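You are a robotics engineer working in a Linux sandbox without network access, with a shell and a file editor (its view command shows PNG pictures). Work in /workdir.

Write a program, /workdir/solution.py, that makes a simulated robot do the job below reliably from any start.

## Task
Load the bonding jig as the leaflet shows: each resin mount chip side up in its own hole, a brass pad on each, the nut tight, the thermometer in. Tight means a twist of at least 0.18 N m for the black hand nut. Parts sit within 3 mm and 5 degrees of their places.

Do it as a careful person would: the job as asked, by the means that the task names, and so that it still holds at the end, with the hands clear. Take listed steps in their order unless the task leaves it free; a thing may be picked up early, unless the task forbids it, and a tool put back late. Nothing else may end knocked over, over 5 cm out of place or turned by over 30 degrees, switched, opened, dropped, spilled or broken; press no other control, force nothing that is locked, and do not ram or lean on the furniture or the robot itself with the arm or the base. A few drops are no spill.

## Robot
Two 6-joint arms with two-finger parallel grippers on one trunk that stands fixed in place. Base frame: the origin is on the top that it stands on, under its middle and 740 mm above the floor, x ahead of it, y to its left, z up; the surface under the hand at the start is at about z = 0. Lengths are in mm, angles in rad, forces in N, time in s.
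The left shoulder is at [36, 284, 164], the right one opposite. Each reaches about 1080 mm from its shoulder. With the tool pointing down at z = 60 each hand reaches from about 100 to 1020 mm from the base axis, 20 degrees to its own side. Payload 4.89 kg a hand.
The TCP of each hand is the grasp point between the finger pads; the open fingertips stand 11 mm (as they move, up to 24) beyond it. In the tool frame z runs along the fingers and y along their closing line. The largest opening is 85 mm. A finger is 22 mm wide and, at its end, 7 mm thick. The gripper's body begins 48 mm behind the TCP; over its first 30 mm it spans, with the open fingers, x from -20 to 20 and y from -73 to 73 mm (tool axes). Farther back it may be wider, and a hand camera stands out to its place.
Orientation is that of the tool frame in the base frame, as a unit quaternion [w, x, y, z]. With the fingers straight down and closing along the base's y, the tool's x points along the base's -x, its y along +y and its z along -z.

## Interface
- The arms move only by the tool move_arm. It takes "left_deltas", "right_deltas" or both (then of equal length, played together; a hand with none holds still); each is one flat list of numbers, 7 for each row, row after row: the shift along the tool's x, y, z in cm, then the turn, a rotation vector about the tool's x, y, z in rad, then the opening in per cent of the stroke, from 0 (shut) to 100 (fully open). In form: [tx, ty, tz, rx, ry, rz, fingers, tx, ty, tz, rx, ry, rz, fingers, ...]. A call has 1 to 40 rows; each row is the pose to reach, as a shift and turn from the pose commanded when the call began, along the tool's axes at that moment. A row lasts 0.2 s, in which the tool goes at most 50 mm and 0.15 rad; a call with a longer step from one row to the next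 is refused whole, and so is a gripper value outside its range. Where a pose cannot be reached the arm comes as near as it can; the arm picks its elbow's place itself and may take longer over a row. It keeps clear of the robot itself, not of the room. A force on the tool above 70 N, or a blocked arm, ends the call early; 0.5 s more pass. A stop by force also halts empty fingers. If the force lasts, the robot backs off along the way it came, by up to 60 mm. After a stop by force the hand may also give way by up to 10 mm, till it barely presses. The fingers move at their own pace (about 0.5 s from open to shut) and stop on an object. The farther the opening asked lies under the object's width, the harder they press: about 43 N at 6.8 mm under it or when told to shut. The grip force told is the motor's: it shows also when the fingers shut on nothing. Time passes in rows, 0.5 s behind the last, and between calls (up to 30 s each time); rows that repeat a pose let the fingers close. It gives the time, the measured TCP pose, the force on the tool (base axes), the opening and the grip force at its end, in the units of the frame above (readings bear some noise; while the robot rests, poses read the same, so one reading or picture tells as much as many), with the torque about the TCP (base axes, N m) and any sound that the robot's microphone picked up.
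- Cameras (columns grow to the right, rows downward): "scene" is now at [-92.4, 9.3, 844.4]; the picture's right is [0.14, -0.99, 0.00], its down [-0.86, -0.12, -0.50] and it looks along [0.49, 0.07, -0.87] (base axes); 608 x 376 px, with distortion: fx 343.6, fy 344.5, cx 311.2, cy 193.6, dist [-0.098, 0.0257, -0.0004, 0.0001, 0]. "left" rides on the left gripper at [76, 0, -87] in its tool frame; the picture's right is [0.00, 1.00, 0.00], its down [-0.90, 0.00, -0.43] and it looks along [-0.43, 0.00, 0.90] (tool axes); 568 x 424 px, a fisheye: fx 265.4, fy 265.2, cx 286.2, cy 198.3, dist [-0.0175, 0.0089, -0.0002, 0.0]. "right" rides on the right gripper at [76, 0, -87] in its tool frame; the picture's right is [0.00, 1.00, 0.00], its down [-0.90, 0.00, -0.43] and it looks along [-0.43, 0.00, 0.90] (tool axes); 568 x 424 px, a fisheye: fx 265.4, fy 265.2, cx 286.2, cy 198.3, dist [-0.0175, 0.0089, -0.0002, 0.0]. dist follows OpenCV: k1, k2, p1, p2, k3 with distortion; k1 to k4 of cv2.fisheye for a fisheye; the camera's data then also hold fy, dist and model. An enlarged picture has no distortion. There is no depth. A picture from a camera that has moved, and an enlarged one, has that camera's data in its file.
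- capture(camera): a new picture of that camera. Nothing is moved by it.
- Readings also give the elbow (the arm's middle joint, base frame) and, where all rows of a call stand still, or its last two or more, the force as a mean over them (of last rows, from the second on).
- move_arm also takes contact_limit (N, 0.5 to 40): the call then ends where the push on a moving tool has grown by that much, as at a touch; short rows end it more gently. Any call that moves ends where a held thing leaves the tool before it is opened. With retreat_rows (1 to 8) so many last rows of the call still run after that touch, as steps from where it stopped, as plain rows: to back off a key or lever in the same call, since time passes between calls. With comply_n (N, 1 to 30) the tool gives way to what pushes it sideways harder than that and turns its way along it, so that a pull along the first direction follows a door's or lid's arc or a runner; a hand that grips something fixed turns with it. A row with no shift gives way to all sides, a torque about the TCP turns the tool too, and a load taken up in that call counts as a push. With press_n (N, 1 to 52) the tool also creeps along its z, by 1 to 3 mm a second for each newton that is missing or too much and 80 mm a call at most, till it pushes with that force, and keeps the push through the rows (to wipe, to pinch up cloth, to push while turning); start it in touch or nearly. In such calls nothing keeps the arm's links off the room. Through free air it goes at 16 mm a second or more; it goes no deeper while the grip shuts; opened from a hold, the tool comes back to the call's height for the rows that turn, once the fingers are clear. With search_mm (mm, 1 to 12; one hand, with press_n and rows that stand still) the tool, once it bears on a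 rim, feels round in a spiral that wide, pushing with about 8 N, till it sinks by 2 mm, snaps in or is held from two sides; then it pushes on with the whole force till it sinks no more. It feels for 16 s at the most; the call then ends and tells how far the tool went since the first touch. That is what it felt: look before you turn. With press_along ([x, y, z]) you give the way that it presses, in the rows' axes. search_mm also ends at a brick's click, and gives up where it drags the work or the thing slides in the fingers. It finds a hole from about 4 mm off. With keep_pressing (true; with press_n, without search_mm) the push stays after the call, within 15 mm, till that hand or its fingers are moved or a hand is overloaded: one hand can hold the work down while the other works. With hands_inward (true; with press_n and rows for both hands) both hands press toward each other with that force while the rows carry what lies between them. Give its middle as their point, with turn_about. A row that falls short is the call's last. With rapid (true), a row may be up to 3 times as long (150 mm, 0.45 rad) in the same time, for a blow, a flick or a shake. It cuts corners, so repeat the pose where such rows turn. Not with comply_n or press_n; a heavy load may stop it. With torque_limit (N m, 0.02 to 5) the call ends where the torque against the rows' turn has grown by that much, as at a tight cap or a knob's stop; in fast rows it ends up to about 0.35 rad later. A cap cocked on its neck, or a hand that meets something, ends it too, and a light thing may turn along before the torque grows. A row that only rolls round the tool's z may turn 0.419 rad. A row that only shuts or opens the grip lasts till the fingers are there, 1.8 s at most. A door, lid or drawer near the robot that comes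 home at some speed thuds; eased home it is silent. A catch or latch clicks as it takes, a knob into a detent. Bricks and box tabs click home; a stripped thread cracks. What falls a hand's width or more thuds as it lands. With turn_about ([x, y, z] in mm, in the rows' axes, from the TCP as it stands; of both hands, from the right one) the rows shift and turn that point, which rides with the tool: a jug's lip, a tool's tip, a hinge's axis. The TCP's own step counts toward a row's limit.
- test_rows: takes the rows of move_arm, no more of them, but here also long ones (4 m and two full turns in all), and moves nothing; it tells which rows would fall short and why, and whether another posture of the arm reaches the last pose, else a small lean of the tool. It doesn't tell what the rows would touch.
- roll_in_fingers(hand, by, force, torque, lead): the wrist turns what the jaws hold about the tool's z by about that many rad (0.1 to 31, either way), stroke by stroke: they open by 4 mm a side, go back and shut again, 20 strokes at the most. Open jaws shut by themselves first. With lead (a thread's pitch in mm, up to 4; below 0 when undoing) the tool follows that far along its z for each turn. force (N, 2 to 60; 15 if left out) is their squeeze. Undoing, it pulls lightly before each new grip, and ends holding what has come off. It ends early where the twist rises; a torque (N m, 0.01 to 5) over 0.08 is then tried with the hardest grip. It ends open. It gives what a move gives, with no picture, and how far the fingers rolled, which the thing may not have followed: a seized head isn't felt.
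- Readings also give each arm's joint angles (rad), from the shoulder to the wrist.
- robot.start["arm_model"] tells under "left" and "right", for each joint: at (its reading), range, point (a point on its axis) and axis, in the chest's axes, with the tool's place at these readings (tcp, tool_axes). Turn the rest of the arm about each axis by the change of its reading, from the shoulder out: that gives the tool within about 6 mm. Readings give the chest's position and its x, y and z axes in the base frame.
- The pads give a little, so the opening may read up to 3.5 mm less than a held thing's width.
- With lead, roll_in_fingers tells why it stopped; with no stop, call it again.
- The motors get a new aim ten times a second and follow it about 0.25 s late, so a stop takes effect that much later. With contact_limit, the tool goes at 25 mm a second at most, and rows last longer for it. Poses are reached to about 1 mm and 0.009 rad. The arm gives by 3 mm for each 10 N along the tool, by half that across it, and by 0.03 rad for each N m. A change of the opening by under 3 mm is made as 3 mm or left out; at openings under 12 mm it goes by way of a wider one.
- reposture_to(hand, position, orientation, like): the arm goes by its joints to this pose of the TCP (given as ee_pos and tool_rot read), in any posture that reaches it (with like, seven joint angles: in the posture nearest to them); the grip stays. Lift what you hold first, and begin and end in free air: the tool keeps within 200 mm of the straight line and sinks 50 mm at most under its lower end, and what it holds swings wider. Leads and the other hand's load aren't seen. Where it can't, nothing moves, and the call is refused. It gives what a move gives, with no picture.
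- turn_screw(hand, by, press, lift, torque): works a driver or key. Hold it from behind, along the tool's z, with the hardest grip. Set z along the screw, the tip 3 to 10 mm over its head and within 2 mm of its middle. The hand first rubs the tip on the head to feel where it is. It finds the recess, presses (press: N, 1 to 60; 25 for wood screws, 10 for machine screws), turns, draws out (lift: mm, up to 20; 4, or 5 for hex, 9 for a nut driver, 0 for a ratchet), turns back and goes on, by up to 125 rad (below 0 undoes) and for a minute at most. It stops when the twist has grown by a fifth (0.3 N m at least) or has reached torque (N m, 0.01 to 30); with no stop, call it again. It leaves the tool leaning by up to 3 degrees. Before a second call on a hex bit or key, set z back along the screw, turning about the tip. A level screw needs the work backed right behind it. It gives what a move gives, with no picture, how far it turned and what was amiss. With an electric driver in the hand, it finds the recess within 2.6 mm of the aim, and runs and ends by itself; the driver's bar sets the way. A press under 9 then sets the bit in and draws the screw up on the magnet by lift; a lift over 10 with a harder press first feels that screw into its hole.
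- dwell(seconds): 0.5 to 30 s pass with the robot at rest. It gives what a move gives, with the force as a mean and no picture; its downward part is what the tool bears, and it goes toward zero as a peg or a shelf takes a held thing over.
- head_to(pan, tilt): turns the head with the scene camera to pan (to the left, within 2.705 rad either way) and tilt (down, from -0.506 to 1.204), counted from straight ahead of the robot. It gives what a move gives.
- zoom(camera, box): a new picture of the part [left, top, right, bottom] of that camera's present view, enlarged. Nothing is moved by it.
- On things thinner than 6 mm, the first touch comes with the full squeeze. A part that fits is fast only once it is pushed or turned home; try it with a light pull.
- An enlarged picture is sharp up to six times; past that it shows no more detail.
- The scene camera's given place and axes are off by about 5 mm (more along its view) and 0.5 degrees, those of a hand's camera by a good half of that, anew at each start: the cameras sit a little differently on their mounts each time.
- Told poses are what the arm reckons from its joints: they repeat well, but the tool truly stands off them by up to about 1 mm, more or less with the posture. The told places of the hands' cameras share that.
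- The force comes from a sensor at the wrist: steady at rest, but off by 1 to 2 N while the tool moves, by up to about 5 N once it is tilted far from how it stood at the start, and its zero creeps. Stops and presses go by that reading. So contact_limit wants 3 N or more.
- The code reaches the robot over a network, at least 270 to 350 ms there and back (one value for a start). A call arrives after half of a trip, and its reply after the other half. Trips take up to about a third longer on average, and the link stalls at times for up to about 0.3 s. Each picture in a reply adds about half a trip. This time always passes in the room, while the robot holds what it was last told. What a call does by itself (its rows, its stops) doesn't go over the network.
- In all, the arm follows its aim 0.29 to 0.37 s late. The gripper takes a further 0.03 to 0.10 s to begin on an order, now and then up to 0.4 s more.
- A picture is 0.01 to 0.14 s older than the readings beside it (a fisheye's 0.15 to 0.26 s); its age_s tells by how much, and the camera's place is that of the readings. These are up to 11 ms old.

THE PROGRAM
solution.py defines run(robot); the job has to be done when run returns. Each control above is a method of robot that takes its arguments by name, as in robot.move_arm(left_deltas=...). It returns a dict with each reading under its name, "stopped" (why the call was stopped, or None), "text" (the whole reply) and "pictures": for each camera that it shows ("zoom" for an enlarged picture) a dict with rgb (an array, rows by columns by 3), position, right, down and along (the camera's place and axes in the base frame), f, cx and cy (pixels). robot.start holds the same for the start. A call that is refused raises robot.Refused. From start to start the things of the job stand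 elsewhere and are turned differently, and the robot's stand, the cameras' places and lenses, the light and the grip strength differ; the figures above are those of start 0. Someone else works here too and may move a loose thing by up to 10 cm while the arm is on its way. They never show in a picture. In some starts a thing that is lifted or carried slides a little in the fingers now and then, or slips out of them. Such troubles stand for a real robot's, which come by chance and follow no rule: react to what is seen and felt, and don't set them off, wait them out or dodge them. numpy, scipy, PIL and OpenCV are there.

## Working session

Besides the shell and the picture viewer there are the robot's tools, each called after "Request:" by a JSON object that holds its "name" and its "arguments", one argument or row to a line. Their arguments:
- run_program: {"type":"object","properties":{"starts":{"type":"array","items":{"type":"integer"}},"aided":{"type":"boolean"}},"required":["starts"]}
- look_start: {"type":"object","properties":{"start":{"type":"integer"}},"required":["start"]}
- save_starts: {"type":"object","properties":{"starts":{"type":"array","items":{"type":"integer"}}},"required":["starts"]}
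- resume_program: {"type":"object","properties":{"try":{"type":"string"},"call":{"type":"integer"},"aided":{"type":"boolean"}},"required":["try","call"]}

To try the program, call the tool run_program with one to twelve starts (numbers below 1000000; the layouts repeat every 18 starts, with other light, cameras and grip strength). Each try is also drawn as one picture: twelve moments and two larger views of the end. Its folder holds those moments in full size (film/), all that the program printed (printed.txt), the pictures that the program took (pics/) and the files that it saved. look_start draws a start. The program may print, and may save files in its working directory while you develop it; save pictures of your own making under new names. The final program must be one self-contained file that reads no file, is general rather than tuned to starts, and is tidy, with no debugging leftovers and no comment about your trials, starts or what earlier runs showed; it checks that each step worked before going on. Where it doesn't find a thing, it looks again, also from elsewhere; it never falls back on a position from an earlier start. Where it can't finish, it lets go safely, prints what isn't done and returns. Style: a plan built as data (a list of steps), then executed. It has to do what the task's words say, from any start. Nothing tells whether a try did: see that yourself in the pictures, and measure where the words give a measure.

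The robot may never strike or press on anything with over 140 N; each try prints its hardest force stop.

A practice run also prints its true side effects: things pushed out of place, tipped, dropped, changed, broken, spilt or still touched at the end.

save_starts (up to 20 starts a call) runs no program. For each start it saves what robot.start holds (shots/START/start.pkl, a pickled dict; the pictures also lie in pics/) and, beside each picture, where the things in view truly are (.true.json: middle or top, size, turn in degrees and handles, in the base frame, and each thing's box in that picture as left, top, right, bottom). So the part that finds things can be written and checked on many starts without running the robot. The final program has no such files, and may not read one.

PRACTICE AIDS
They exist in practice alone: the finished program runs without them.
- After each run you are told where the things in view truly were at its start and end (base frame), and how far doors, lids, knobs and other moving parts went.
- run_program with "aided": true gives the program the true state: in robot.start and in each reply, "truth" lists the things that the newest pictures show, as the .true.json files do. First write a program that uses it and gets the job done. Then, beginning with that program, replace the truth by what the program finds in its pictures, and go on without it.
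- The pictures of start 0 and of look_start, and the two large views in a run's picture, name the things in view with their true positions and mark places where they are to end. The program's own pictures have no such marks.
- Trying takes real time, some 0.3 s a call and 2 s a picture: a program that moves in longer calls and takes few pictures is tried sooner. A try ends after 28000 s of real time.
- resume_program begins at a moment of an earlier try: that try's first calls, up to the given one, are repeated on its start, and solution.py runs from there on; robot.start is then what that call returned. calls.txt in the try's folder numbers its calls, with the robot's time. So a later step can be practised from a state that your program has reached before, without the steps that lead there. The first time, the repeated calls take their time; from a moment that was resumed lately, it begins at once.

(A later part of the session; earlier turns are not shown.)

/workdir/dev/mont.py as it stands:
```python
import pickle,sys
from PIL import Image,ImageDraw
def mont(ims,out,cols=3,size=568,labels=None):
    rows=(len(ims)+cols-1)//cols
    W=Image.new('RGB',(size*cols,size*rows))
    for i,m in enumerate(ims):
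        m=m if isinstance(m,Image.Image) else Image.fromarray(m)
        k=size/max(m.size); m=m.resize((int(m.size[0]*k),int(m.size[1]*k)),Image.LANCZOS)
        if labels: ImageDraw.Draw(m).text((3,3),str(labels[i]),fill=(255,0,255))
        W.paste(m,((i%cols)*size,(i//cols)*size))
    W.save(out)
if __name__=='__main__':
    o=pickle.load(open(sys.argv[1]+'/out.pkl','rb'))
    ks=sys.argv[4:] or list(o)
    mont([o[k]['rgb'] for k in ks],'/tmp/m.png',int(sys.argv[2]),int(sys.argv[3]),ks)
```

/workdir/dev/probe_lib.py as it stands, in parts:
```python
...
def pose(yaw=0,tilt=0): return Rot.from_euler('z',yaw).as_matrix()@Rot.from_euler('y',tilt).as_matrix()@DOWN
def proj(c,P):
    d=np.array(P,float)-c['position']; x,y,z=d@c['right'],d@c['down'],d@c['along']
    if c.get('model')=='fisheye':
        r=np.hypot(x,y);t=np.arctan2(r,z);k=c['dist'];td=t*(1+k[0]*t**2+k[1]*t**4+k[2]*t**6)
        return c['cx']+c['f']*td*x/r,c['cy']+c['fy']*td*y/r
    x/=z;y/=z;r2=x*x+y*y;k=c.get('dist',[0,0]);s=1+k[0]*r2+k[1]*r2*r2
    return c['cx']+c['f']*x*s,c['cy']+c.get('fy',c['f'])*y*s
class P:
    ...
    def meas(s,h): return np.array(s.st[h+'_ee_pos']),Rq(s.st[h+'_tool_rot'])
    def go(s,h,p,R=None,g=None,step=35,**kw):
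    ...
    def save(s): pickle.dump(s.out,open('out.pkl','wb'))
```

```bash
cd /workdir; cat > dev/p2.py <<'EOF'
def run(robot):
    s=P(robot)
    b=[t for t in robot.start['truth'] if 'jig base' in t['name']][0]['centre']
    bx,by=b[0],b[1]
    def z(name,h,box):
        r=robot.zoom(camera=h,box=box);s.out[name]=dict(r['pictures']['zoom'],truth=r['truth'],tcp=s.meas(h)[0],R=s.meas(h)[1],hand=h)
    s.out['scene']=dict(robot.start['pictures']['scene'],truth=robot.start['truth'])
    s.go('left',[bx+20,by+270,290],pose())
    s.go('right',[bx+20,by-270,290],pose())
    z('L','left',[146,0,426,280]);z('R','right',[146,0,426,280])
    s.go('left',[bx+60,by+270,170],pose())
    s.go('right',[bx+60,by-270,170],pose())
    z('L2','left',[126,0,446,320]);z('R2','right',[126,0,446,320])
    u,v=proj(robot.start['pictures']['scene'],[bx+260,by-45,205])
    r=robot.zoom(camera='scene',box=[int(u-40),int(v-25),int(u+40),int(v+25)]); s.out['leaf']=r['pictures']['zoom']
    s.save()
    print(' '*3000)
EOF
cat dev/probe_lib.py dev/p2.py > solution.py
```

```text
(no output)
```

Request:
{"name": "run_program", "arguments": {
  "starts": [1,3,4,5,7,8,9,11,12,13,14,16],
  "aided": true
}}

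```text
start 1: the program ran to its end; ended at 12 s after 9 calls; force stops 0; side effects: none; picture: runs/006_start1/film.png
truly, at the start (base frame, mm): bonding jig base middle [290.0, -30.0, 58.0], turned -90.0 degrees; white locating disc middle [351.0, 282.0, 21.0], turned -167.0 degrees; red resin mount middle [187.0, 220.0, 18.0], turned -90.0 degrees; black resin mount middle [231.0, 319.0, 18.0], turned 86.0 degrees; yellow resin mount middle [187.0, 145.0, 18.0], turned -90.0 degrees; green resin mount middle [250.0, 145.0, 18.0], turned -90.0 degrees; orange resin mount middle [232.0, 236.0, 18.0], turned 89.0 degrees; blue resin mount middle [187.0, 295.0, 18.0], turned -90.0 degrees; brass pressure pad middle [254.0, -205.0, 23.0], turned -90.0 degrees; brass pressure pad middle [254.0, -280.0, 23.0], turned -90.0 degrees; brass pressure pad middle [254.0, -355.0, 23.0], turned -90.0 degrees; brass pressure pad middle [186.0, -205.0, 23.0], turned -90.0 degrees; brass pressure pad middle [193.0, -260.0, 23.0], turned 5.0 degrees; brass pressure pad middle [168.0, -361.0, 23.0], turned -7.0 degrees; pressure plate middle [365.0, -218.0, 19.0], turned -90.0 degrees; red buffer sleeve middle [449.0, -424.0, 8.0], turned 74.0 degrees
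truly, at the end (base frame, mm): bonding jig base middle [290.0, -30.0, 58.0], turned -90.0 degrees; white locating disc middle [351.0, 282.0, 21.0], turned -167.0 degrees; red resin mount middle [187.0, 220.0, 18.0], turned -90.0 degrees; black resin mount middle [231.0, 319.0, 18.0], turned 86.0 degrees; yellow resin mount middle [187.0, 145.0, 18.0], turned -90.0 degrees; green resin mount middle [250.0, 145.0, 18.0], turned -90.0 degrees; orange resin mount middle [232.0, 236.0, 18.0], turned 89.0 degrees; blue resin mount middle [187.0, 295.0, 18.0], turned -90.0 degrees; brass pressure pad middle [254.0, -205.0, 23.0], turned -90.0 degrees; brass pressure pad middle [254.0, -280.0, 23.0], turned -90.0 degrees; brass pressure pad middle [254.0, -355.0, 23.0], turned -90.0 degrees; brass pressure pad middle [186.0, -205.0, 23.0], turned -90.0 degrees; brass pressure pad middle [193.0, -260.0, 23.0], turned 5.0 degrees; brass pressure pad middle [168.0, -361.0, 23.0], turned -7.0 degrees; pressure plate middle [365.0, -218.0, 19.0], turned -90.0 degrees; red buffer sleeve middle [449.0, -424.0, 8.0], turned 74.0 degrees

start 3: the program ran to its end; ended at 12 s after 9 calls; force stops 0; side effects: none; picture: runs/006_start3/film.png
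truly, at the start (base frame, mm): bonding jig base middle [340.0, 70.0, 58.0], turned -90.0 degrees; white locating disc middle [414.0, 379.0, 21.0], turned -13.0 degrees; red resin mount middle [237.0, 320.0, 18.0], turned -90.0 degrees; black resin mount middle [294.0, 434.0, 18.0], turned 7.0 degrees; yellow resin mount middle [237.0, 245.0, 18.0], turned -90.0 degrees; green resin mount middle [210.0, 385.0, 18.0], turned -162.0 degrees; orange resin mount middle [286.0, 334.0, 18.0], turned -112.0 degrees; blue resin mount middle [214.0, 445.0, 20.0], turned 75.0 degrees; brass pressure pad middle [304.0, -105.0, 23.0], turned -90.0 degrees; brass pressure pad middle [304.0, -180.0, 23.0], turned -90.0 degrees; brass pressure pad middle [304.0, -236.0, 23.0], turned -118.0 degrees; brass pressure pad middle [236.0, -105.0, 23.0], turned -90.0 degrees; brass pressure pad middle [226.0, -193.0, 23.0], turned 5.0 degrees; brass pressure pad middle [236.0, -255.0, 23.0], turned -90.0 degrees; pressure plate middle [415.0, -118.0, 19.0], turned -90.0 degrees; red buffer sleeve middle [344.0, -298.0, 16.0], turned 171.0 degrees
truly, at the end (base frame, mm): bonding jig base middle [340.0, 70.0, 58.0], turned -90.0 degrees; white locating disc middle [414.0, 379.0, 21.0], turned -13.0 degrees; red resin mount middle [237.0, 320.0, 18.0], turned -90.0 degrees; black resin mount middle [294.0, 434.0, 18.0], turned 7.0 degrees; yellow resin mount middle [237.0, 245.0, 18.0], turned -90.0 degrees; green resin mount middle [210.0, 385.0, 18.0], turned -162.0 degrees; orange resin mount middle [286.0, 334.0, 18.0], turned -112.0 degrees; blue resin mount middle [214.0, 445.0, 20.0], turned 75.0 degrees; brass pressure pad middle [304.0, -105.0, 23.0], turned -90.0 degrees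; brass pressure pad middle [304.0, -180.0, 23.0], turned -90.0 degrees; brass pressure pad middle [304.0, -236.0, 23.0], turned -118.0 degrees; brass pressure pad middle [236.0, -105.0, 23.0], turned -90.0 degrees; brass pressure pad middle [226.0, -193.0, 23.0], turned 5.0 degrees; brass pressure pad middle [236.0, -255.0, 23.0], turned -90.0 degrees; pressure plate middle [415.0, -118.0, 19.0], turned -90.0 degrees; red buffer sleeve middle [344.0, -298.0, 16.0], turned 171.0 degrees

start 4: the program ran to its end; ended at 13 s after 9 calls; force stops 0; side effects: none; picture: runs/006_start4/film.png
truly, at the start (base frame, mm): bonding jig base middle [290.0, 120.0, 58.0], turned -90.0 degrees; white locating disc middle [355.0, 405.0, 21.0], turned -90.0 degrees; black resin mount middle [247.0, 482.0, 18.0], turned 32.0 degrees; yellow resin mount middle [187.0, 295.0, 18.0], turned -90.0 degrees; green resin mount middle [250.0, 295.0, 18.0], turned -90.0 degrees; orange resin mount middle [250.0, 370.0, 18.0], turned -90.0 degrees; brass pressure pad middle [254.0, -55.0, 23.0], turned -90.0 degrees; brass pressure pad middle [254.0, -130.0, 23.0], turned -90.0 degrees; brass pressure pad middle [254.0, -205.0, 23.0], turned -90.0 degrees; brass pressure pad middle [186.0, -55.0, 23.0], turned -90.0 degrees; brass pressure pad middle [186.0, -130.0, 23.0], turned -90.0 degrees; brass pressure pad middle [186.0, -205.0, 23.0], turned -90.0 degrees; pressure plate middle [365.0, -68.0, 19.0], turned -90.0 degrees; red buffer sleeve middle [312.0, -249.0, 16.0], turned -167.0 degrees; thick washer middle [395.0, -233.0, 11.0], turned -90.0 degrees; dial thermometer middle [355.0, 280.0, 30.0], turned -90.0 degrees
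truly, at the end (base frame, mm): bonding jig base middle [290.0, 120.0, 58.0], turned -90.0 degrees; white locating disc middle [355.0, 405.0, 21.0], turned -90.0 degrees; black resin mount middle [247.0, 482.0, 18.0], turned 32.0 degrees; green resin mount middle [250.0, 295.0, 18.0], turned -90.0 degrees; orange resin mount middle [250.0, 370.0, 18.0], turned -90.0 degrees; brass pressure pad middle [254.0, -55.0, 23.0], turned -90.0 degrees; brass pressure pad middle [254.0, -130.0, 23.0], turned -90.0 degrees; brass pressure pad middle [254.0, -205.0, 23.0], turned -90.0 degrees; brass pressure pad middle [186.0, -55.0, 23.0], turned -90.0 degrees; brass pressure pad middle [186.0, -130.0, 23.0], turned -90.0 degrees; brass pressure pad middle [186.0, -205.0, 23.0], turned -90.0 degrees; pressure plate middle [365.0, -68.0, 19.0], turned -90.0 degrees; red buffer sleeve middle [312.0, -249.0, 16.0], turned -167.0 degrees; thick washer middle [395.0, -233.0, 11.0], turned -90.0 degrees; dial thermometer middle [355.0, 280.0, 30.0], turned -90.0 degrees; black hand nut middle [311.0, -171.0, 16.0], turned 113.0 degrees

start 5: the program ran to its end; ended at 13 s after 9 calls; force stops 0; side effects: none; picture: runs/006_start5/film.png
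truly, at the start (base frame, mm): bonding jig base middle [290.0, 20.0, 58.0], turned -90.0 degrees; white locating disc middle [355.0, 305.0, 21.0], turned -90.0 degrees; red resin mount middle [187.0, 270.0, 18.0], turned -90.0 degrees; black resin mount middle [233.0, 355.0, 18.0], turned 20.0 degrees; yellow resin mount middle [187.0, 195.0, 18.0], turned -90.0 degrees; green resin mount middle [250.0, 195.0, 18.0], turned -90.0 degrees; orange resin mount middle [233.0, 275.0, 18.0], turned -99.0 degrees; blue resin mount middle [184.0, 329.0, 18.0], turned -178.0 degrees; brass pressure pad middle [254.0, -155.0, 23.0], turned -90.0 degrees; brass pressure pad middle [254.0, -230.0, 23.0], turned -90.0 degrees; brass pressure pad middle [254.0, -305.0, 23.0], turned -90.0 degrees; brass pressure pad middle [186.0, -155.0, 23.0], turned -90.0 degrees; brass pressure pad middle [189.0, -213.0, 23.0], turned 22.0 degrees; brass pressure pad middle [186.0, -305.0, 23.0], turned -90.0 degrees; pressure plate middle [365.0, -168.0, 19.0], turned -90.0 degrees; red buffer sleeve middle [405.0, -275.0, 16.0], turned -90.0 degrees
truly, at the end (base frame, mm): bonding jig base middle [290.0, 20.0, 58.0], turned -90.0 degrees; white locating disc middle [355.0, 305.0, 21.0], turned -90.0 degrees; red resin mount middle [187.0, 270.0, 18.0], turned -90.0 degrees; black resin mount middle [233.0, 355.0, 18.0], turned 20.0 degrees; yellow resin mount middle [187.0, 195.0, 18.0], turned -90.0 degrees; green resin mount middle [250.0, 195.0, 18.0], turned -90.0 degrees; orange resin mount middle [233.0, 275.0, 18.0], turned -99.0 degrees; blue resin mount middle [184.0, 329.0, 18.0], turned -178.0 degrees; brass pressure pad middle [254.0, -155.0, 23.0], turned -90.0 degrees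; brass pressure pad middle [254.0, -230.0, 23.0], turned -90.0 degrees; brass pressure pad middle [254.0, -305.0, 23.0], turned -90.0 degrees; brass pressure pad middle [186.0, -155.0, 23.0], turned -90.0 degrees; brass pressure pad middle [189.0, -213.0, 23.0], turned 22.0 degrees; brass pressure pad middle [186.0, -305.0, 23.0], turned -90.0 degrees; pressure plate middle [365.0, -168.0, 19.0], turned -90.0 degrees; red buffer sleeve middle [405.0, -275.0, 16.0], turned -90.0 degrees

start 7: the program ran to its end; ended at 13 s after 9 calls; force stops 0; side effects: none; picture: runs/006_start7/film.png
truly, at the start (base frame, mm): bonding jig base middle [340.0, -30.0, 58.0], turned -90.0 degrees; white locating disc middle [405.0, 255.0, 21.0], turned -90.0 degrees; red resin mount middle [225.0, 222.0, 18.0], turned -53.0 degrees; black resin mount middle [285.0, 329.0, 18.0], turned -45.0 degrees; yellow resin mount middle [237.0, 145.0, 18.0], turned -90.0 degrees; green resin mount middle [300.0, 145.0, 18.0], turned -90.0 degrees; orange resin mount middle [300.0, 220.0, 18.0], turned -90.0 degrees; blue resin mount middle [237.0, 295.0, 18.0], turned -90.0 degrees; brass pressure pad middle [277.0, -271.0, 23.0], turned 70.0 degrees; brass pressure pad middle [408.0, -318.0, 23.0], turned 9.0 degrees; brass pressure pad middle [304.0, -355.0, 23.0], turned -90.0 degrees; brass pressure pad middle [236.0, -205.0, 23.0], turned -90.0 degrees; brass pressure pad middle [213.0, -278.0, 23.0], turned 135.0 degrees; brass pressure pad middle [236.0, -355.0, 23.0], turned -90.0 degrees; pressure plate middle [415.0, -218.0, 19.0], turned -90.0 degrees; red buffer sleeve middle [455.0, -325.0, 16.0], turned -90.0 degrees
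truly, at the end (base frame, mm): bonding jig base middle [340.0, -30.0, 58.0], turned -90.0 degrees; white locating disc middle [405.0, 255.0, 21.0], turned -90.0 degrees; red resin mount middle [225.0, 222.0, 18.0], turned -53.0 degrees; black resin mount middle [285.0, 329.0, 18.0], turned -45.0 degrees; yellow resin mount middle [237.0, 145.0, 18.0], turned -90.0 degrees; green resin mount middle [300.0, 145.0, 18.0], turned -90.0 degrees; orange resin mount middle [300.0, 220.0, 18.0], turned -90.0 degrees; blue resin mount middle [237.0, 295.0, 18.0], turned -90.0 degrees; brass pressure pad middle [277.0, -271.0, 23.0], turned 70.0 degrees; brass pressure pad middle [408.0, -318.0, 23.0], turned 9.0 degrees; brass pressure pad middle [304.0, -355.0, 23.0], turned -90.0 degrees; brass pressure pad middle [236.0, -205.0, 23.0], turned -90.0 degrees; brass pressure pad middle [213.0, -278.0, 23.0], turned 135.0 degrees; brass pressure pad middle [236.0, -355.0, 23.0], turned -90.0 degrees; pressure plate middle [415.0, -218.0, 19.0], turned -90.0 degrees; red buffer sleeve middle [455.0, -325.0, 16.0], turned -90.0 degrees

start 8: the program ran to its end; ended at 12 s after 9 calls; force stops 0; side effects: none; picture: runs/006_start8/film.png
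truly, at the start (base frame, mm): bonding jig base middle [340.0, 120.0, 58.0], turned -90.0 degrees; white locating disc middle [405.0, 405.0, 21.0], turned -90.0 degrees; red resin mount middle [237.0, 370.0, 18.0], turned -90.0 degrees; black resin mount middle [299.0, 462.0, 18.0], turned 127.0 degrees; yellow resin mount middle [237.0, 295.0, 18.0], turned -90.0 degrees; green resin mount middle [300.0, 295.0, 18.0], turned -90.0 degrees; orange resin mount middle [300.0, 370.0, 18.0], turned -90.0 degrees; blue resin mount middle [248.0, 459.0, 18.0], turned 87.0 degrees; brass pressure pad middle [304.0, -55.0, 23.0], turned -90.0 degrees; brass pressure pad middle [304.0, -130.0, 23.0], turned -90.0 degrees; brass pressure pad middle [304.0, -205.0, 23.0], turned -90.0 degrees; brass pressure pad middle [236.0, -55.0, 23.0], turned -90.0 degrees; brass pressure pad middle [236.0, -130.0, 23.0], turned -90.0 degrees; brass pressure pad middle [221.0, -238.0, 23.0], turned 96.0 degrees; pressure plate middle [415.0, -68.0, 19.0], turned -90.0 degrees; red buffer sleeve middle [464.0, -185.0, 16.0], turned 38.0 degrees
truly, at the end (base frame, mm): bonding jig base middle [340.0, 120.0, 58.0], turned -90.0 degrees; white locating disc middle [405.0, 405.0, 21.0], turned -90.0 degrees; red resin mount middle [237.0, 370.0, 18.0], turned -90.0 degrees; black resin mount middle [299.0, 462.0, 18.0], turned 127.0 degrees; yellow resin mount middle [237.0, 295.0, 18.0], turned -90.0 degrees; green resin mount middle [300.0, 295.0, 18.0], turned -90.0 degrees; orange resin mount middle [300.0, 370.0, 18.0], turned -90.0 degrees; blue resin mount middle [248.0, 459.0, 18.0], turned 87.0 degrees; brass pressure pad middle [304.0, -55.0, 23.0], turned -90.0 degrees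; brass pressure pad middle [304.0, -130.0, 23.0], turned -90.0 degrees; brass pressure pad middle [304.0, -205.0, 23.0], turned -90.0 degrees; brass pressure pad middle [236.0, -55.0, 23.0], turned -90.0 degrees; brass pressure pad middle [236.0, -130.0, 23.0], turned -90.0 degrees; brass pressure pad middle [221.0, -238.0, 23.0], turned 96.0 degrees; pressure plate middle [415.0, -68.0, 19.0], turned -90.0 degrees; red buffer sleeve middle [464.0, -185.0, 16.0], turned 38.0 degrees

start 9: the program ran to its end; ended at 11 s after 9 calls; force stops 0; side effects: none; picture: runs/006_start9/film.png
truly, at the start (base frame, mm): bonding jig base middle [390.0, 120.0, 58.0], turned -90.0 degrees; white locating disc middle [455.0, 405.0, 21.0], turned -90.0 degrees; red resin mount middle [273.0, 351.0, 18.0], turned -97.0 degrees; black resin mount middle [350.0, 445.0, 18.0], turned -90.0 degrees; yellow resin mount middle [287.0, 295.0, 18.0], turned -90.0 degrees; green resin mount middle [350.0, 295.0, 18.0], turned -90.0 degrees; orange resin mount middle [350.0, 370.0, 18.0], turned -90.0 degrees; blue resin mount middle [277.0, 482.0, 18.0], turned 28.0 degrees; brass pressure pad middle [359.0, -59.0, 23.0], turned -91.0 degrees; brass pressure pad middle [359.0, -134.0, 23.0], turned -91.0 degrees; brass pressure pad middle [375.0, -246.0, 23.0], turned -53.0 degrees; brass pressure pad middle [291.0, -58.0, 23.0], turned -91.0 degrees; brass pressure pad middle [291.0, -133.0, 23.0], turned -91.0 degrees; brass pressure pad middle [290.0, -208.0, 23.0], turned -91.0 degrees; pressure plate middle [470.0, -73.0, 19.0], turned -91.0 degrees; red buffer sleeve middle [509.0, -180.0, 16.0], turned -91.0 degrees
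truly, at the end (base frame, mm): bonding jig base middle [390.0, 120.0, 58.0], turned -90.0 degrees; white locating disc middle [455.0, 405.0, 21.0], turned -90.0 degrees; red resin mount middle [273.0, 351.0, 18.0], turned -97.0 degrees; black resin mount middle [350.0, 445.0, 18.0], turned -90.0 degrees; yellow resin mount middle [287.0, 295.0, 18.0], turned -90.0 degrees; green resin mount middle [350.0, 295.0, 18.0], turned -90.0 degrees; orange resin mount middle [350.0, 370.0, 18.0], turned -90.0 degrees; blue resin mount middle [277.0, 482.0, 18.0], turned 28.0 degrees; brass pressure pad middle [359.0, -59.0, 23.0], turned -91.0 degrees; brass pressure pad middle [359.0, -134.0, 23.0], turned -91.0 degrees; brass pressure pad middle [375.0, -246.0, 23.0], turned -53.0 degrees; brass pressure pad middle [291.0, -58.0, 23.0], turned -91.0 degrees; brass pressure pad middle [291.0, -133.0, 23.0], turned -91.0 degrees; brass pressure pad middle [290.0, -208.0, 23.0], turned -91.0 degrees; pressure plate middle [470.0, -73.0, 19.0], turned -91.0 degrees; red buffer sleeve middle [509.0, -180.0, 16.0], turned -91.0 degrees

start 11: the program ran to its end; ended at 11 s after 9 calls; force stops 0; side effects: none; picture: runs/006_start11/film.png
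truly, at the start (base frame, mm): bonding jig base middle [390.0, 170.0, 58.0], turned -90.0 degrees; white locating disc middle [455.0, 455.0, 21.0], turned -90.0 degrees; red resin mount middle [281.0, 462.0, 18.0], turned 10.0 degrees; black resin mount middle [335.0, 484.0, 18.0], turned 77.0 degrees; yellow resin mount middle [287.0, 345.0, 18.0], turned -90.0 degrees; green resin mount middle [350.0, 345.0, 18.0], turned -90.0 degrees; orange resin mount middle [331.0, 434.0, 18.0], turned 113.0 degrees; blue resin mount middle [224.0, 569.0, 10.0], turned 42.0 degrees; brass pressure pad middle [354.0, -5.0, 23.0], turned -90.0 degrees; brass pressure pad middle [354.0, -80.0, 23.0], turned -90.0 degrees; brass pressure pad middle [354.0, -155.0, 23.0], turned -90.0 degrees; brass pressure pad middle [286.0, -5.0, 23.0], turned -90.0 degrees; brass pressure pad middle [286.0, -80.0, 23.0], turned -90.0 degrees; brass pressure pad middle [286.0, -155.0, 23.0], turned -90.0 degrees; pressure plate middle [465.0, -18.0, 19.0], turned -90.0 degrees; red buffer sleeve middle [505.0, -125.0, 16.0], turned -90.0 degrees
truly, at the end (base frame, mm): bonding jig base middle [390.0, 170.0, 58.0], turned -90.0 degrees; white locating disc middle [455.0, 455.0, 21.0], turned -90.0 degrees; red resin mount middle [281.0, 462.0, 18.0], turned 10.0 degrees; black resin mount middle [335.0, 484.0, 18.0], turned 77.0 degrees; yellow resin mount middle [287.0, 345.0, 18.0], turned -90.0 degrees; green resin mount middle [350.0, 345.0, 18.0], turned -90.0 degrees; orange resin mount middle [331.0, 434.0, 18.0], turned 113.0 degrees; blue resin mount middle [224.0, 569.0, 10.0], turned 42.0 degrees; brass pressure pad middle [354.0, -5.0, 23.0], turned -90.0 degrees; brass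 pressure pad middle [354.0, -80.0, 23.0], turned -90.0 degrees; brass pressure pad middle [354.0, -155.0, 23.0], turned -90.0 degrees; brass pressure pad middle [286.0, -5.0, 23.0], turned -90.0 degrees; brass pressure pad middle [286.0, -80.0, 23.0], turned -90.0 degrees; brass pressure pad middle [286.0, -155.0, 23.0], turned -90.0 degrees; pressure plate middle [465.0, -18.0, 19.0], turned -90.0 degrees; red buffer sleeve middle [505.0, -125.0, 16.0], turned -90.0 degrees

start 12: the program ran to its end; ended at 13 s after 9 calls; force stops 0; side effects: none; picture: runs/006_start12/film.png
truly, at the start (base frame, mm): bonding jig base middle [340.0, -30.0, 58.0], turned -90.0 degrees; white locating disc middle [403.0, 276.0, 21.0], turned -6.0 degrees; red resin mount middle [237.0, 220.0, 18.0], turned -90.0 degrees; black resin mount middle [288.0, 265.0, 18.0], turned 9.0 degrees; yellow resin mount middle [237.0, 145.0, 18.0], turned -90.0 degrees; green resin mount middle [300.0, 145.0, 18.0], turned -90.0 degrees; orange resin mount middle [300.0, 220.0, 18.0], turned -90.0 degrees; blue resin mount middle [214.0, 269.0, 18.0], turned 54.0 degrees; brass pressure pad middle [304.0, -205.0, 23.0], turned -90.0 degrees; brass pressure pad middle [304.0, -280.0, 23.0], turned -90.0 degrees; brass pressure pad middle [308.0, -338.0, 23.0], turned -9.0 degrees; brass pressure pad middle [236.0, -205.0, 23.0], turned -90.0 degrees; brass pressure pad middle [224.0, -277.0, 23.0], turned -69.0 degrees; brass pressure pad middle [242.0, -390.0, 23.0], turned -39.0 degrees; pressure plate middle [415.0, -218.0, 19.0], turned -90.0 degrees; red buffer sleeve middle [357.0, -394.0, 16.0], turned 117.0 degrees
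truly, at the end (base frame, mm): bonding jig base middle [340.0, -30.0, 58.0], turned -90.0 degrees; white locating disc middle [403.0, 276.0, 21.0], turned -6.0 degrees; red resin mount middle [237.0, 220.0, 18.0], turned -90.0 degrees; black resin mount middle [288.0, 265.0, 18.0], turned 9.0 degrees; yellow resin mount middle [237.0, 145.0, 18.0], turned -90.0 degrees; green resin mount middle [300.0, 145.0, 18.0], turned -90.0 degrees; orange resin mount middle [300.0, 220.0, 18.0], turned -90.0 degrees; blue resin mount middle [214.0, 269.0, 18.0], turned 54.0 degrees; brass pressure pad middle [304.0, -205.0, 23.0], turned -90.0 degrees; brass pressure pad middle [304.0, -280.0, 23.0], turned -90.0 degrees; brass pressure pad middle [308.0, -338.0, 23.0], turned -9.0 degrees; brass pressure pad middle [236.0, -205.0, 23.0], turned -90.0 degrees; brass pressure pad middle [224.0, -277.0, 23.0], turned -69.0 degrees; brass pressure pad middle [242.0, -390.0, 23.0], turned -39.0 degrees; pressure plate middle [415.0, -218.0, 19.0], turned -90.0 degrees; red buffer sleeve middle [357.0, -394.0, 16.0], turned 117.0 degrees

start 13: the program ran to its end; ended at 13 s after 9 calls; force stops 0; side effects: none; picture: runs/006_start13/film.png
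truly, at the start (base frame, mm): bonding jig base middle [340.0, 20.0, 58.0], turned -90.0 degrees; white locating disc middle [405.0, 305.0, 21.0], turned -90.0 degrees; red resin mount middle [237.0, 270.0, 18.0], turned -90.0 degrees; black resin mount middle [300.0, 345.0, 18.0], turned -90.0 degrees; yellow resin mount middle [237.0, 195.0, 18.0], turned -90.0 degrees; green resin mount middle [300.0, 195.0, 18.0], turned -90.0 degrees; orange resin mount middle [293.0, 278.0, 18.0], turned -85.0 degrees; blue resin mount middle [237.0, 345.0, 18.0], turned -90.0 degrees; brass pressure pad middle [311.0, -172.0, 23.0], turned -90.0 degrees; brass pressure pad middle [311.0, -247.0, 23.0], turned -90.0 degrees; brass pressure pad middle [311.0, -322.0, 23.0], turned -90.0 degrees; brass pressure pad middle [243.0, -172.0, 23.0], turned -90.0 degrees; brass pressure pad middle [243.0, -247.0, 23.0], turned -90.0 degrees; brass pressure pad middle [241.0, -307.0, 23.0], turned 13.0 degrees; pressure plate middle [422.0, -185.0, 19.0], turned -90.0 degrees; red buffer sleeve middle [361.0, -366.0, 16.0], turned 39.0 degrees
truly, at the end (base frame, mm): bonding jig base middle [340.0, 20.0, 58.0], turned -90.0 degrees; white locating disc middle [405.0, 305.0, 21.0], turned -90.0 degrees; red resin mount middle [237.0, 270.0, 18.0], turned -90.0 degrees; black resin mount middle [300.0, 345.0, 18.0], turned -90.0 degrees; yellow resin mount middle [237.0, 195.0, 18.0], turned -90.0 degrees; green resin mount middle [300.0, 195.0, 18.0], turned -90.0 degrees; orange resin mount middle [293.0, 278.0, 18.0], turned -85.0 degrees; blue resin mount middle [237.0, 345.0, 18.0], turned -90.0 degrees; brass pressure pad middle [311.0, -172.0, 23.0], turned -90.0 degrees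; brass pressure pad middle [311.0, -247.0, 23.0], turned -90.0 degrees; brass pressure pad middle [311.0, -322.0, 23.0], turned -90.0 degrees; brass pressure pad middle [243.0, -172.0, 23.0], turned -90.0 degrees; brass pressure pad middle [243.0, -247.0, 23.0], turned -90.0 degrees; brass pressure pad middle [241.0, -307.0, 23.0], turned 13.0 degrees; pressure plate middle [422.0, -185.0, 19.0], turned -90.0 degrees; red buffer sleeve middle [361.0, -366.0, 16.0], turned 39.0 degrees

start 14: the program ran to its end; ended at 12 s after 9 calls; force stops 0; side effects: none; picture: runs/006_start14/film.png
truly, at the start (base frame, mm): bonding jig base middle [340.0, 120.0, 58.0], turned -90.0 degrees; white locating disc middle [405.0, 405.0, 21.0], turned -90.0 degrees; yellow resin mount middle [237.0, 295.0, 18.0], turned -90.0 degrees; green resin mount middle [300.0, 295.0, 18.0], turned -90.0 degrees; orange resin mount middle [300.0, 370.0, 18.0], turned -90.0 degrees; brass pressure pad middle [304.0, -55.0, 23.0], turned -90.0 degrees; brass pressure pad middle [304.0, -130.0, 23.0], turned -90.0 degrees; brass pressure pad middle [304.0, -205.0, 23.0], turned -90.0 degrees; brass pressure pad middle [236.0, -55.0, 23.0], turned -90.0 degrees; brass pressure pad middle [221.0, -135.0, 23.0], turned 129.0 degrees; brass pressure pad middle [232.0, -235.0, 23.0], turned -144.0 degrees; pressure plate middle [415.0, -68.0, 19.0], turned -90.0 degrees; red buffer sleeve middle [386.0, -163.0, 16.0], turned -99.0 degrees; thick washer middle [465.0, -246.0, 11.0], turned -17.0 degrees; dial thermometer middle [405.0, 280.0, 30.0], turned -90.0 degrees; black hand nut middle [363.0, -232.0, 16.0], turned 17.0 degrees
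truly, at the end (base frame, mm): bonding jig base middle [340.0, 120.0, 58.0], turned -90.0 degrees; white locating disc middle [391.0, 410.0, 21.0], turned -89.0 degrees; black resin mount middle [280.0, 518.0, 16.0], turned -104.0 degrees; yellow resin mount middle [226.0, 296.0, 18.0], turned -89.0 degrees; green resin mount middle [289.0, 298.0, 18.0], turned -89.0 degrees; orange resin mount middle [287.0, 373.0, 18.0], turned -89.0 degrees; brass pressure pad middle [304.0, -55.0, 23.0], turned -90.0 degrees; brass pressure pad middle [304.0, -130.0, 23.0], turned -90.0 degrees; brass pressure pad middle [304.0, -205.0, 23.0], turned -90.0 degrees; brass pressure pad middle [236.0, -55.0, 23.0], turned -90.0 degrees; brass pressure pad middle [221.0, -135.0, 23.0], turned 129.0 degrees; brass pressure pad middle [232.0, -235.0, 23.0], turned -144.0 degrees; pressure plate middle [415.0, -68.0, 19.0], turned -90.0 degrees; red buffer sleeve middle [386.0, -163.0, 16.0], turned -99.0 degrees; thick washer middle [465.0, -246.0, 11.0], turned -17.0 degrees; dial thermometer middle [394.0, 285.0, 30.0], turned -89.0 degrees

start 16: the program ran to its end; ended at 12 s after 9 calls; force stops 0; side effects: none; picture: runs/006_start16/film.png
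truly, at the start (base frame, mm): bonding jig base middle [340.0, 120.0, 58.0], turned -90.0 degrees; white locating disc middle [405.0, 405.0, 21.0], turned -90.0 degrees; red resin mount middle [237.0, 370.0, 18.0], turned -90.0 degrees; black resin mount middle [300.0, 445.0, 18.0], turned -90.0 degrees; yellow resin mount middle [237.0, 295.0, 18.0], turned -90.0 degrees; green resin mount middle [300.0, 295.0, 18.0], turned -90.0 degrees; orange resin mount middle [290.0, 347.0, 18.0], turned -24.0 degrees; blue resin mount middle [222.0, 473.0, 18.0], turned 139.0 degrees; brass pressure pad middle [304.0, -55.0, 23.0], turned -90.0 degrees; brass pressure pad middle [307.0, -156.0, 23.0], turned -20.0 degrees; brass pressure pad middle [288.0, -235.0, 23.0], turned 39.0 degrees; brass pressure pad middle [236.0, -55.0, 23.0], turned -90.0 degrees; brass pressure pad middle [234.0, -110.0, 23.0], turned 1.0 degrees; brass pressure pad middle [221.0, -242.0, 23.0], turned 121.0 degrees; pressure plate middle [415.0, -68.0, 19.0], turned -90.0 degrees; red buffer sleeve middle [455.0, -175.0, 16.0], turned -90.0 degrees
truly, at the end (base frame, mm): bonding jig base middle [340.0, 120.0, 58.0], turned -90.0 degrees; white locating disc middle [405.0, 405.0, 21.0], turned -90.0 degrees; red resin mount middle [237.0, 370.0, 18.0], turned -90.0 degrees; black resin mount middle [300.0, 445.0, 18.0], turned -90.0 degrees; yellow resin mount middle [237.0, 295.0, 18.0], turned -90.0 degrees; green resin mount middle [300.0, 295.0, 18.0], turned -90.0 degrees; orange resin mount middle [290.0, 347.0, 18.0], turned -24.0 degrees; blue resin mount middle [222.0, 473.0, 18.0], turned 139.0 degrees; brass pressure pad middle [304.0, -55.0, 23.0], turned -90.0 degrees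; brass pressure pad middle [307.0, -156.0, 23.0], turned -20.0 degrees; brass pressure pad middle [288.0, -235.0, 23.0], turned 39.0 degrees; brass pressure pad middle [236.0, -55.0, 23.0], turned -90.0 degrees; brass pressure pad middle [234.0, -110.0, 23.0], turned 1.0 degrees; brass pressure pad middle [221.0, -242.0, 23.0], turned 121.0 degrees; pressure plate middle [415.0, -68.0, 19.0], turned -90.0 degrees; red buffer sleeve middle [455.0, -175.0, 16.0], turned -90.0 degrees
```

```bash
cd /workdir
python3 -c "
import sys,pickle;sys.path.insert(0,'dev')
from mont import mont
S=[1,3,4,5,7,8,9,11,12,13,14,16]
O=[pickle.load(open(f'runs/006_start{i}/out.pkl','rb')) for i in S]
mont([o['L']['rgb'] for o in O],'/tmp/m.png',4,480,S)
mont([o['R']['rgb'] for o in O],'/tmp/m1.png',4,400,S)
mont([o['leaf']['rgb'][:300,100:500] for o in O],'/tmp/m2.png',6,260,S)
"; grep -h go runs/006_start14/printed.txt
```

```text
left go [360. 390. 290.] err [ 0.3  0.3 -0.1] [0. 0. 0.] None F [0.5, -0.2, -0.4] w 85.2 0.1
right go [ 360. -150.  290.] err [-0.3 -0.1  0.1] [ 0.    -0.002  0.   ] None F [0.3, 0.1, 0.0] w 85.2 0.0
left go [400. 390. 170.] err [-0.3  0.4  0.2] [0. 0. 0.] None F [0.0, -0.1, 0.1] w 85.2 0.1
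right go [ 400. -150.  170.] err [-0.6 -0.4 -0.2] [0. 0. 0.] None F [-0.2, -0.2, 0.8] w 85.2 0.1
```

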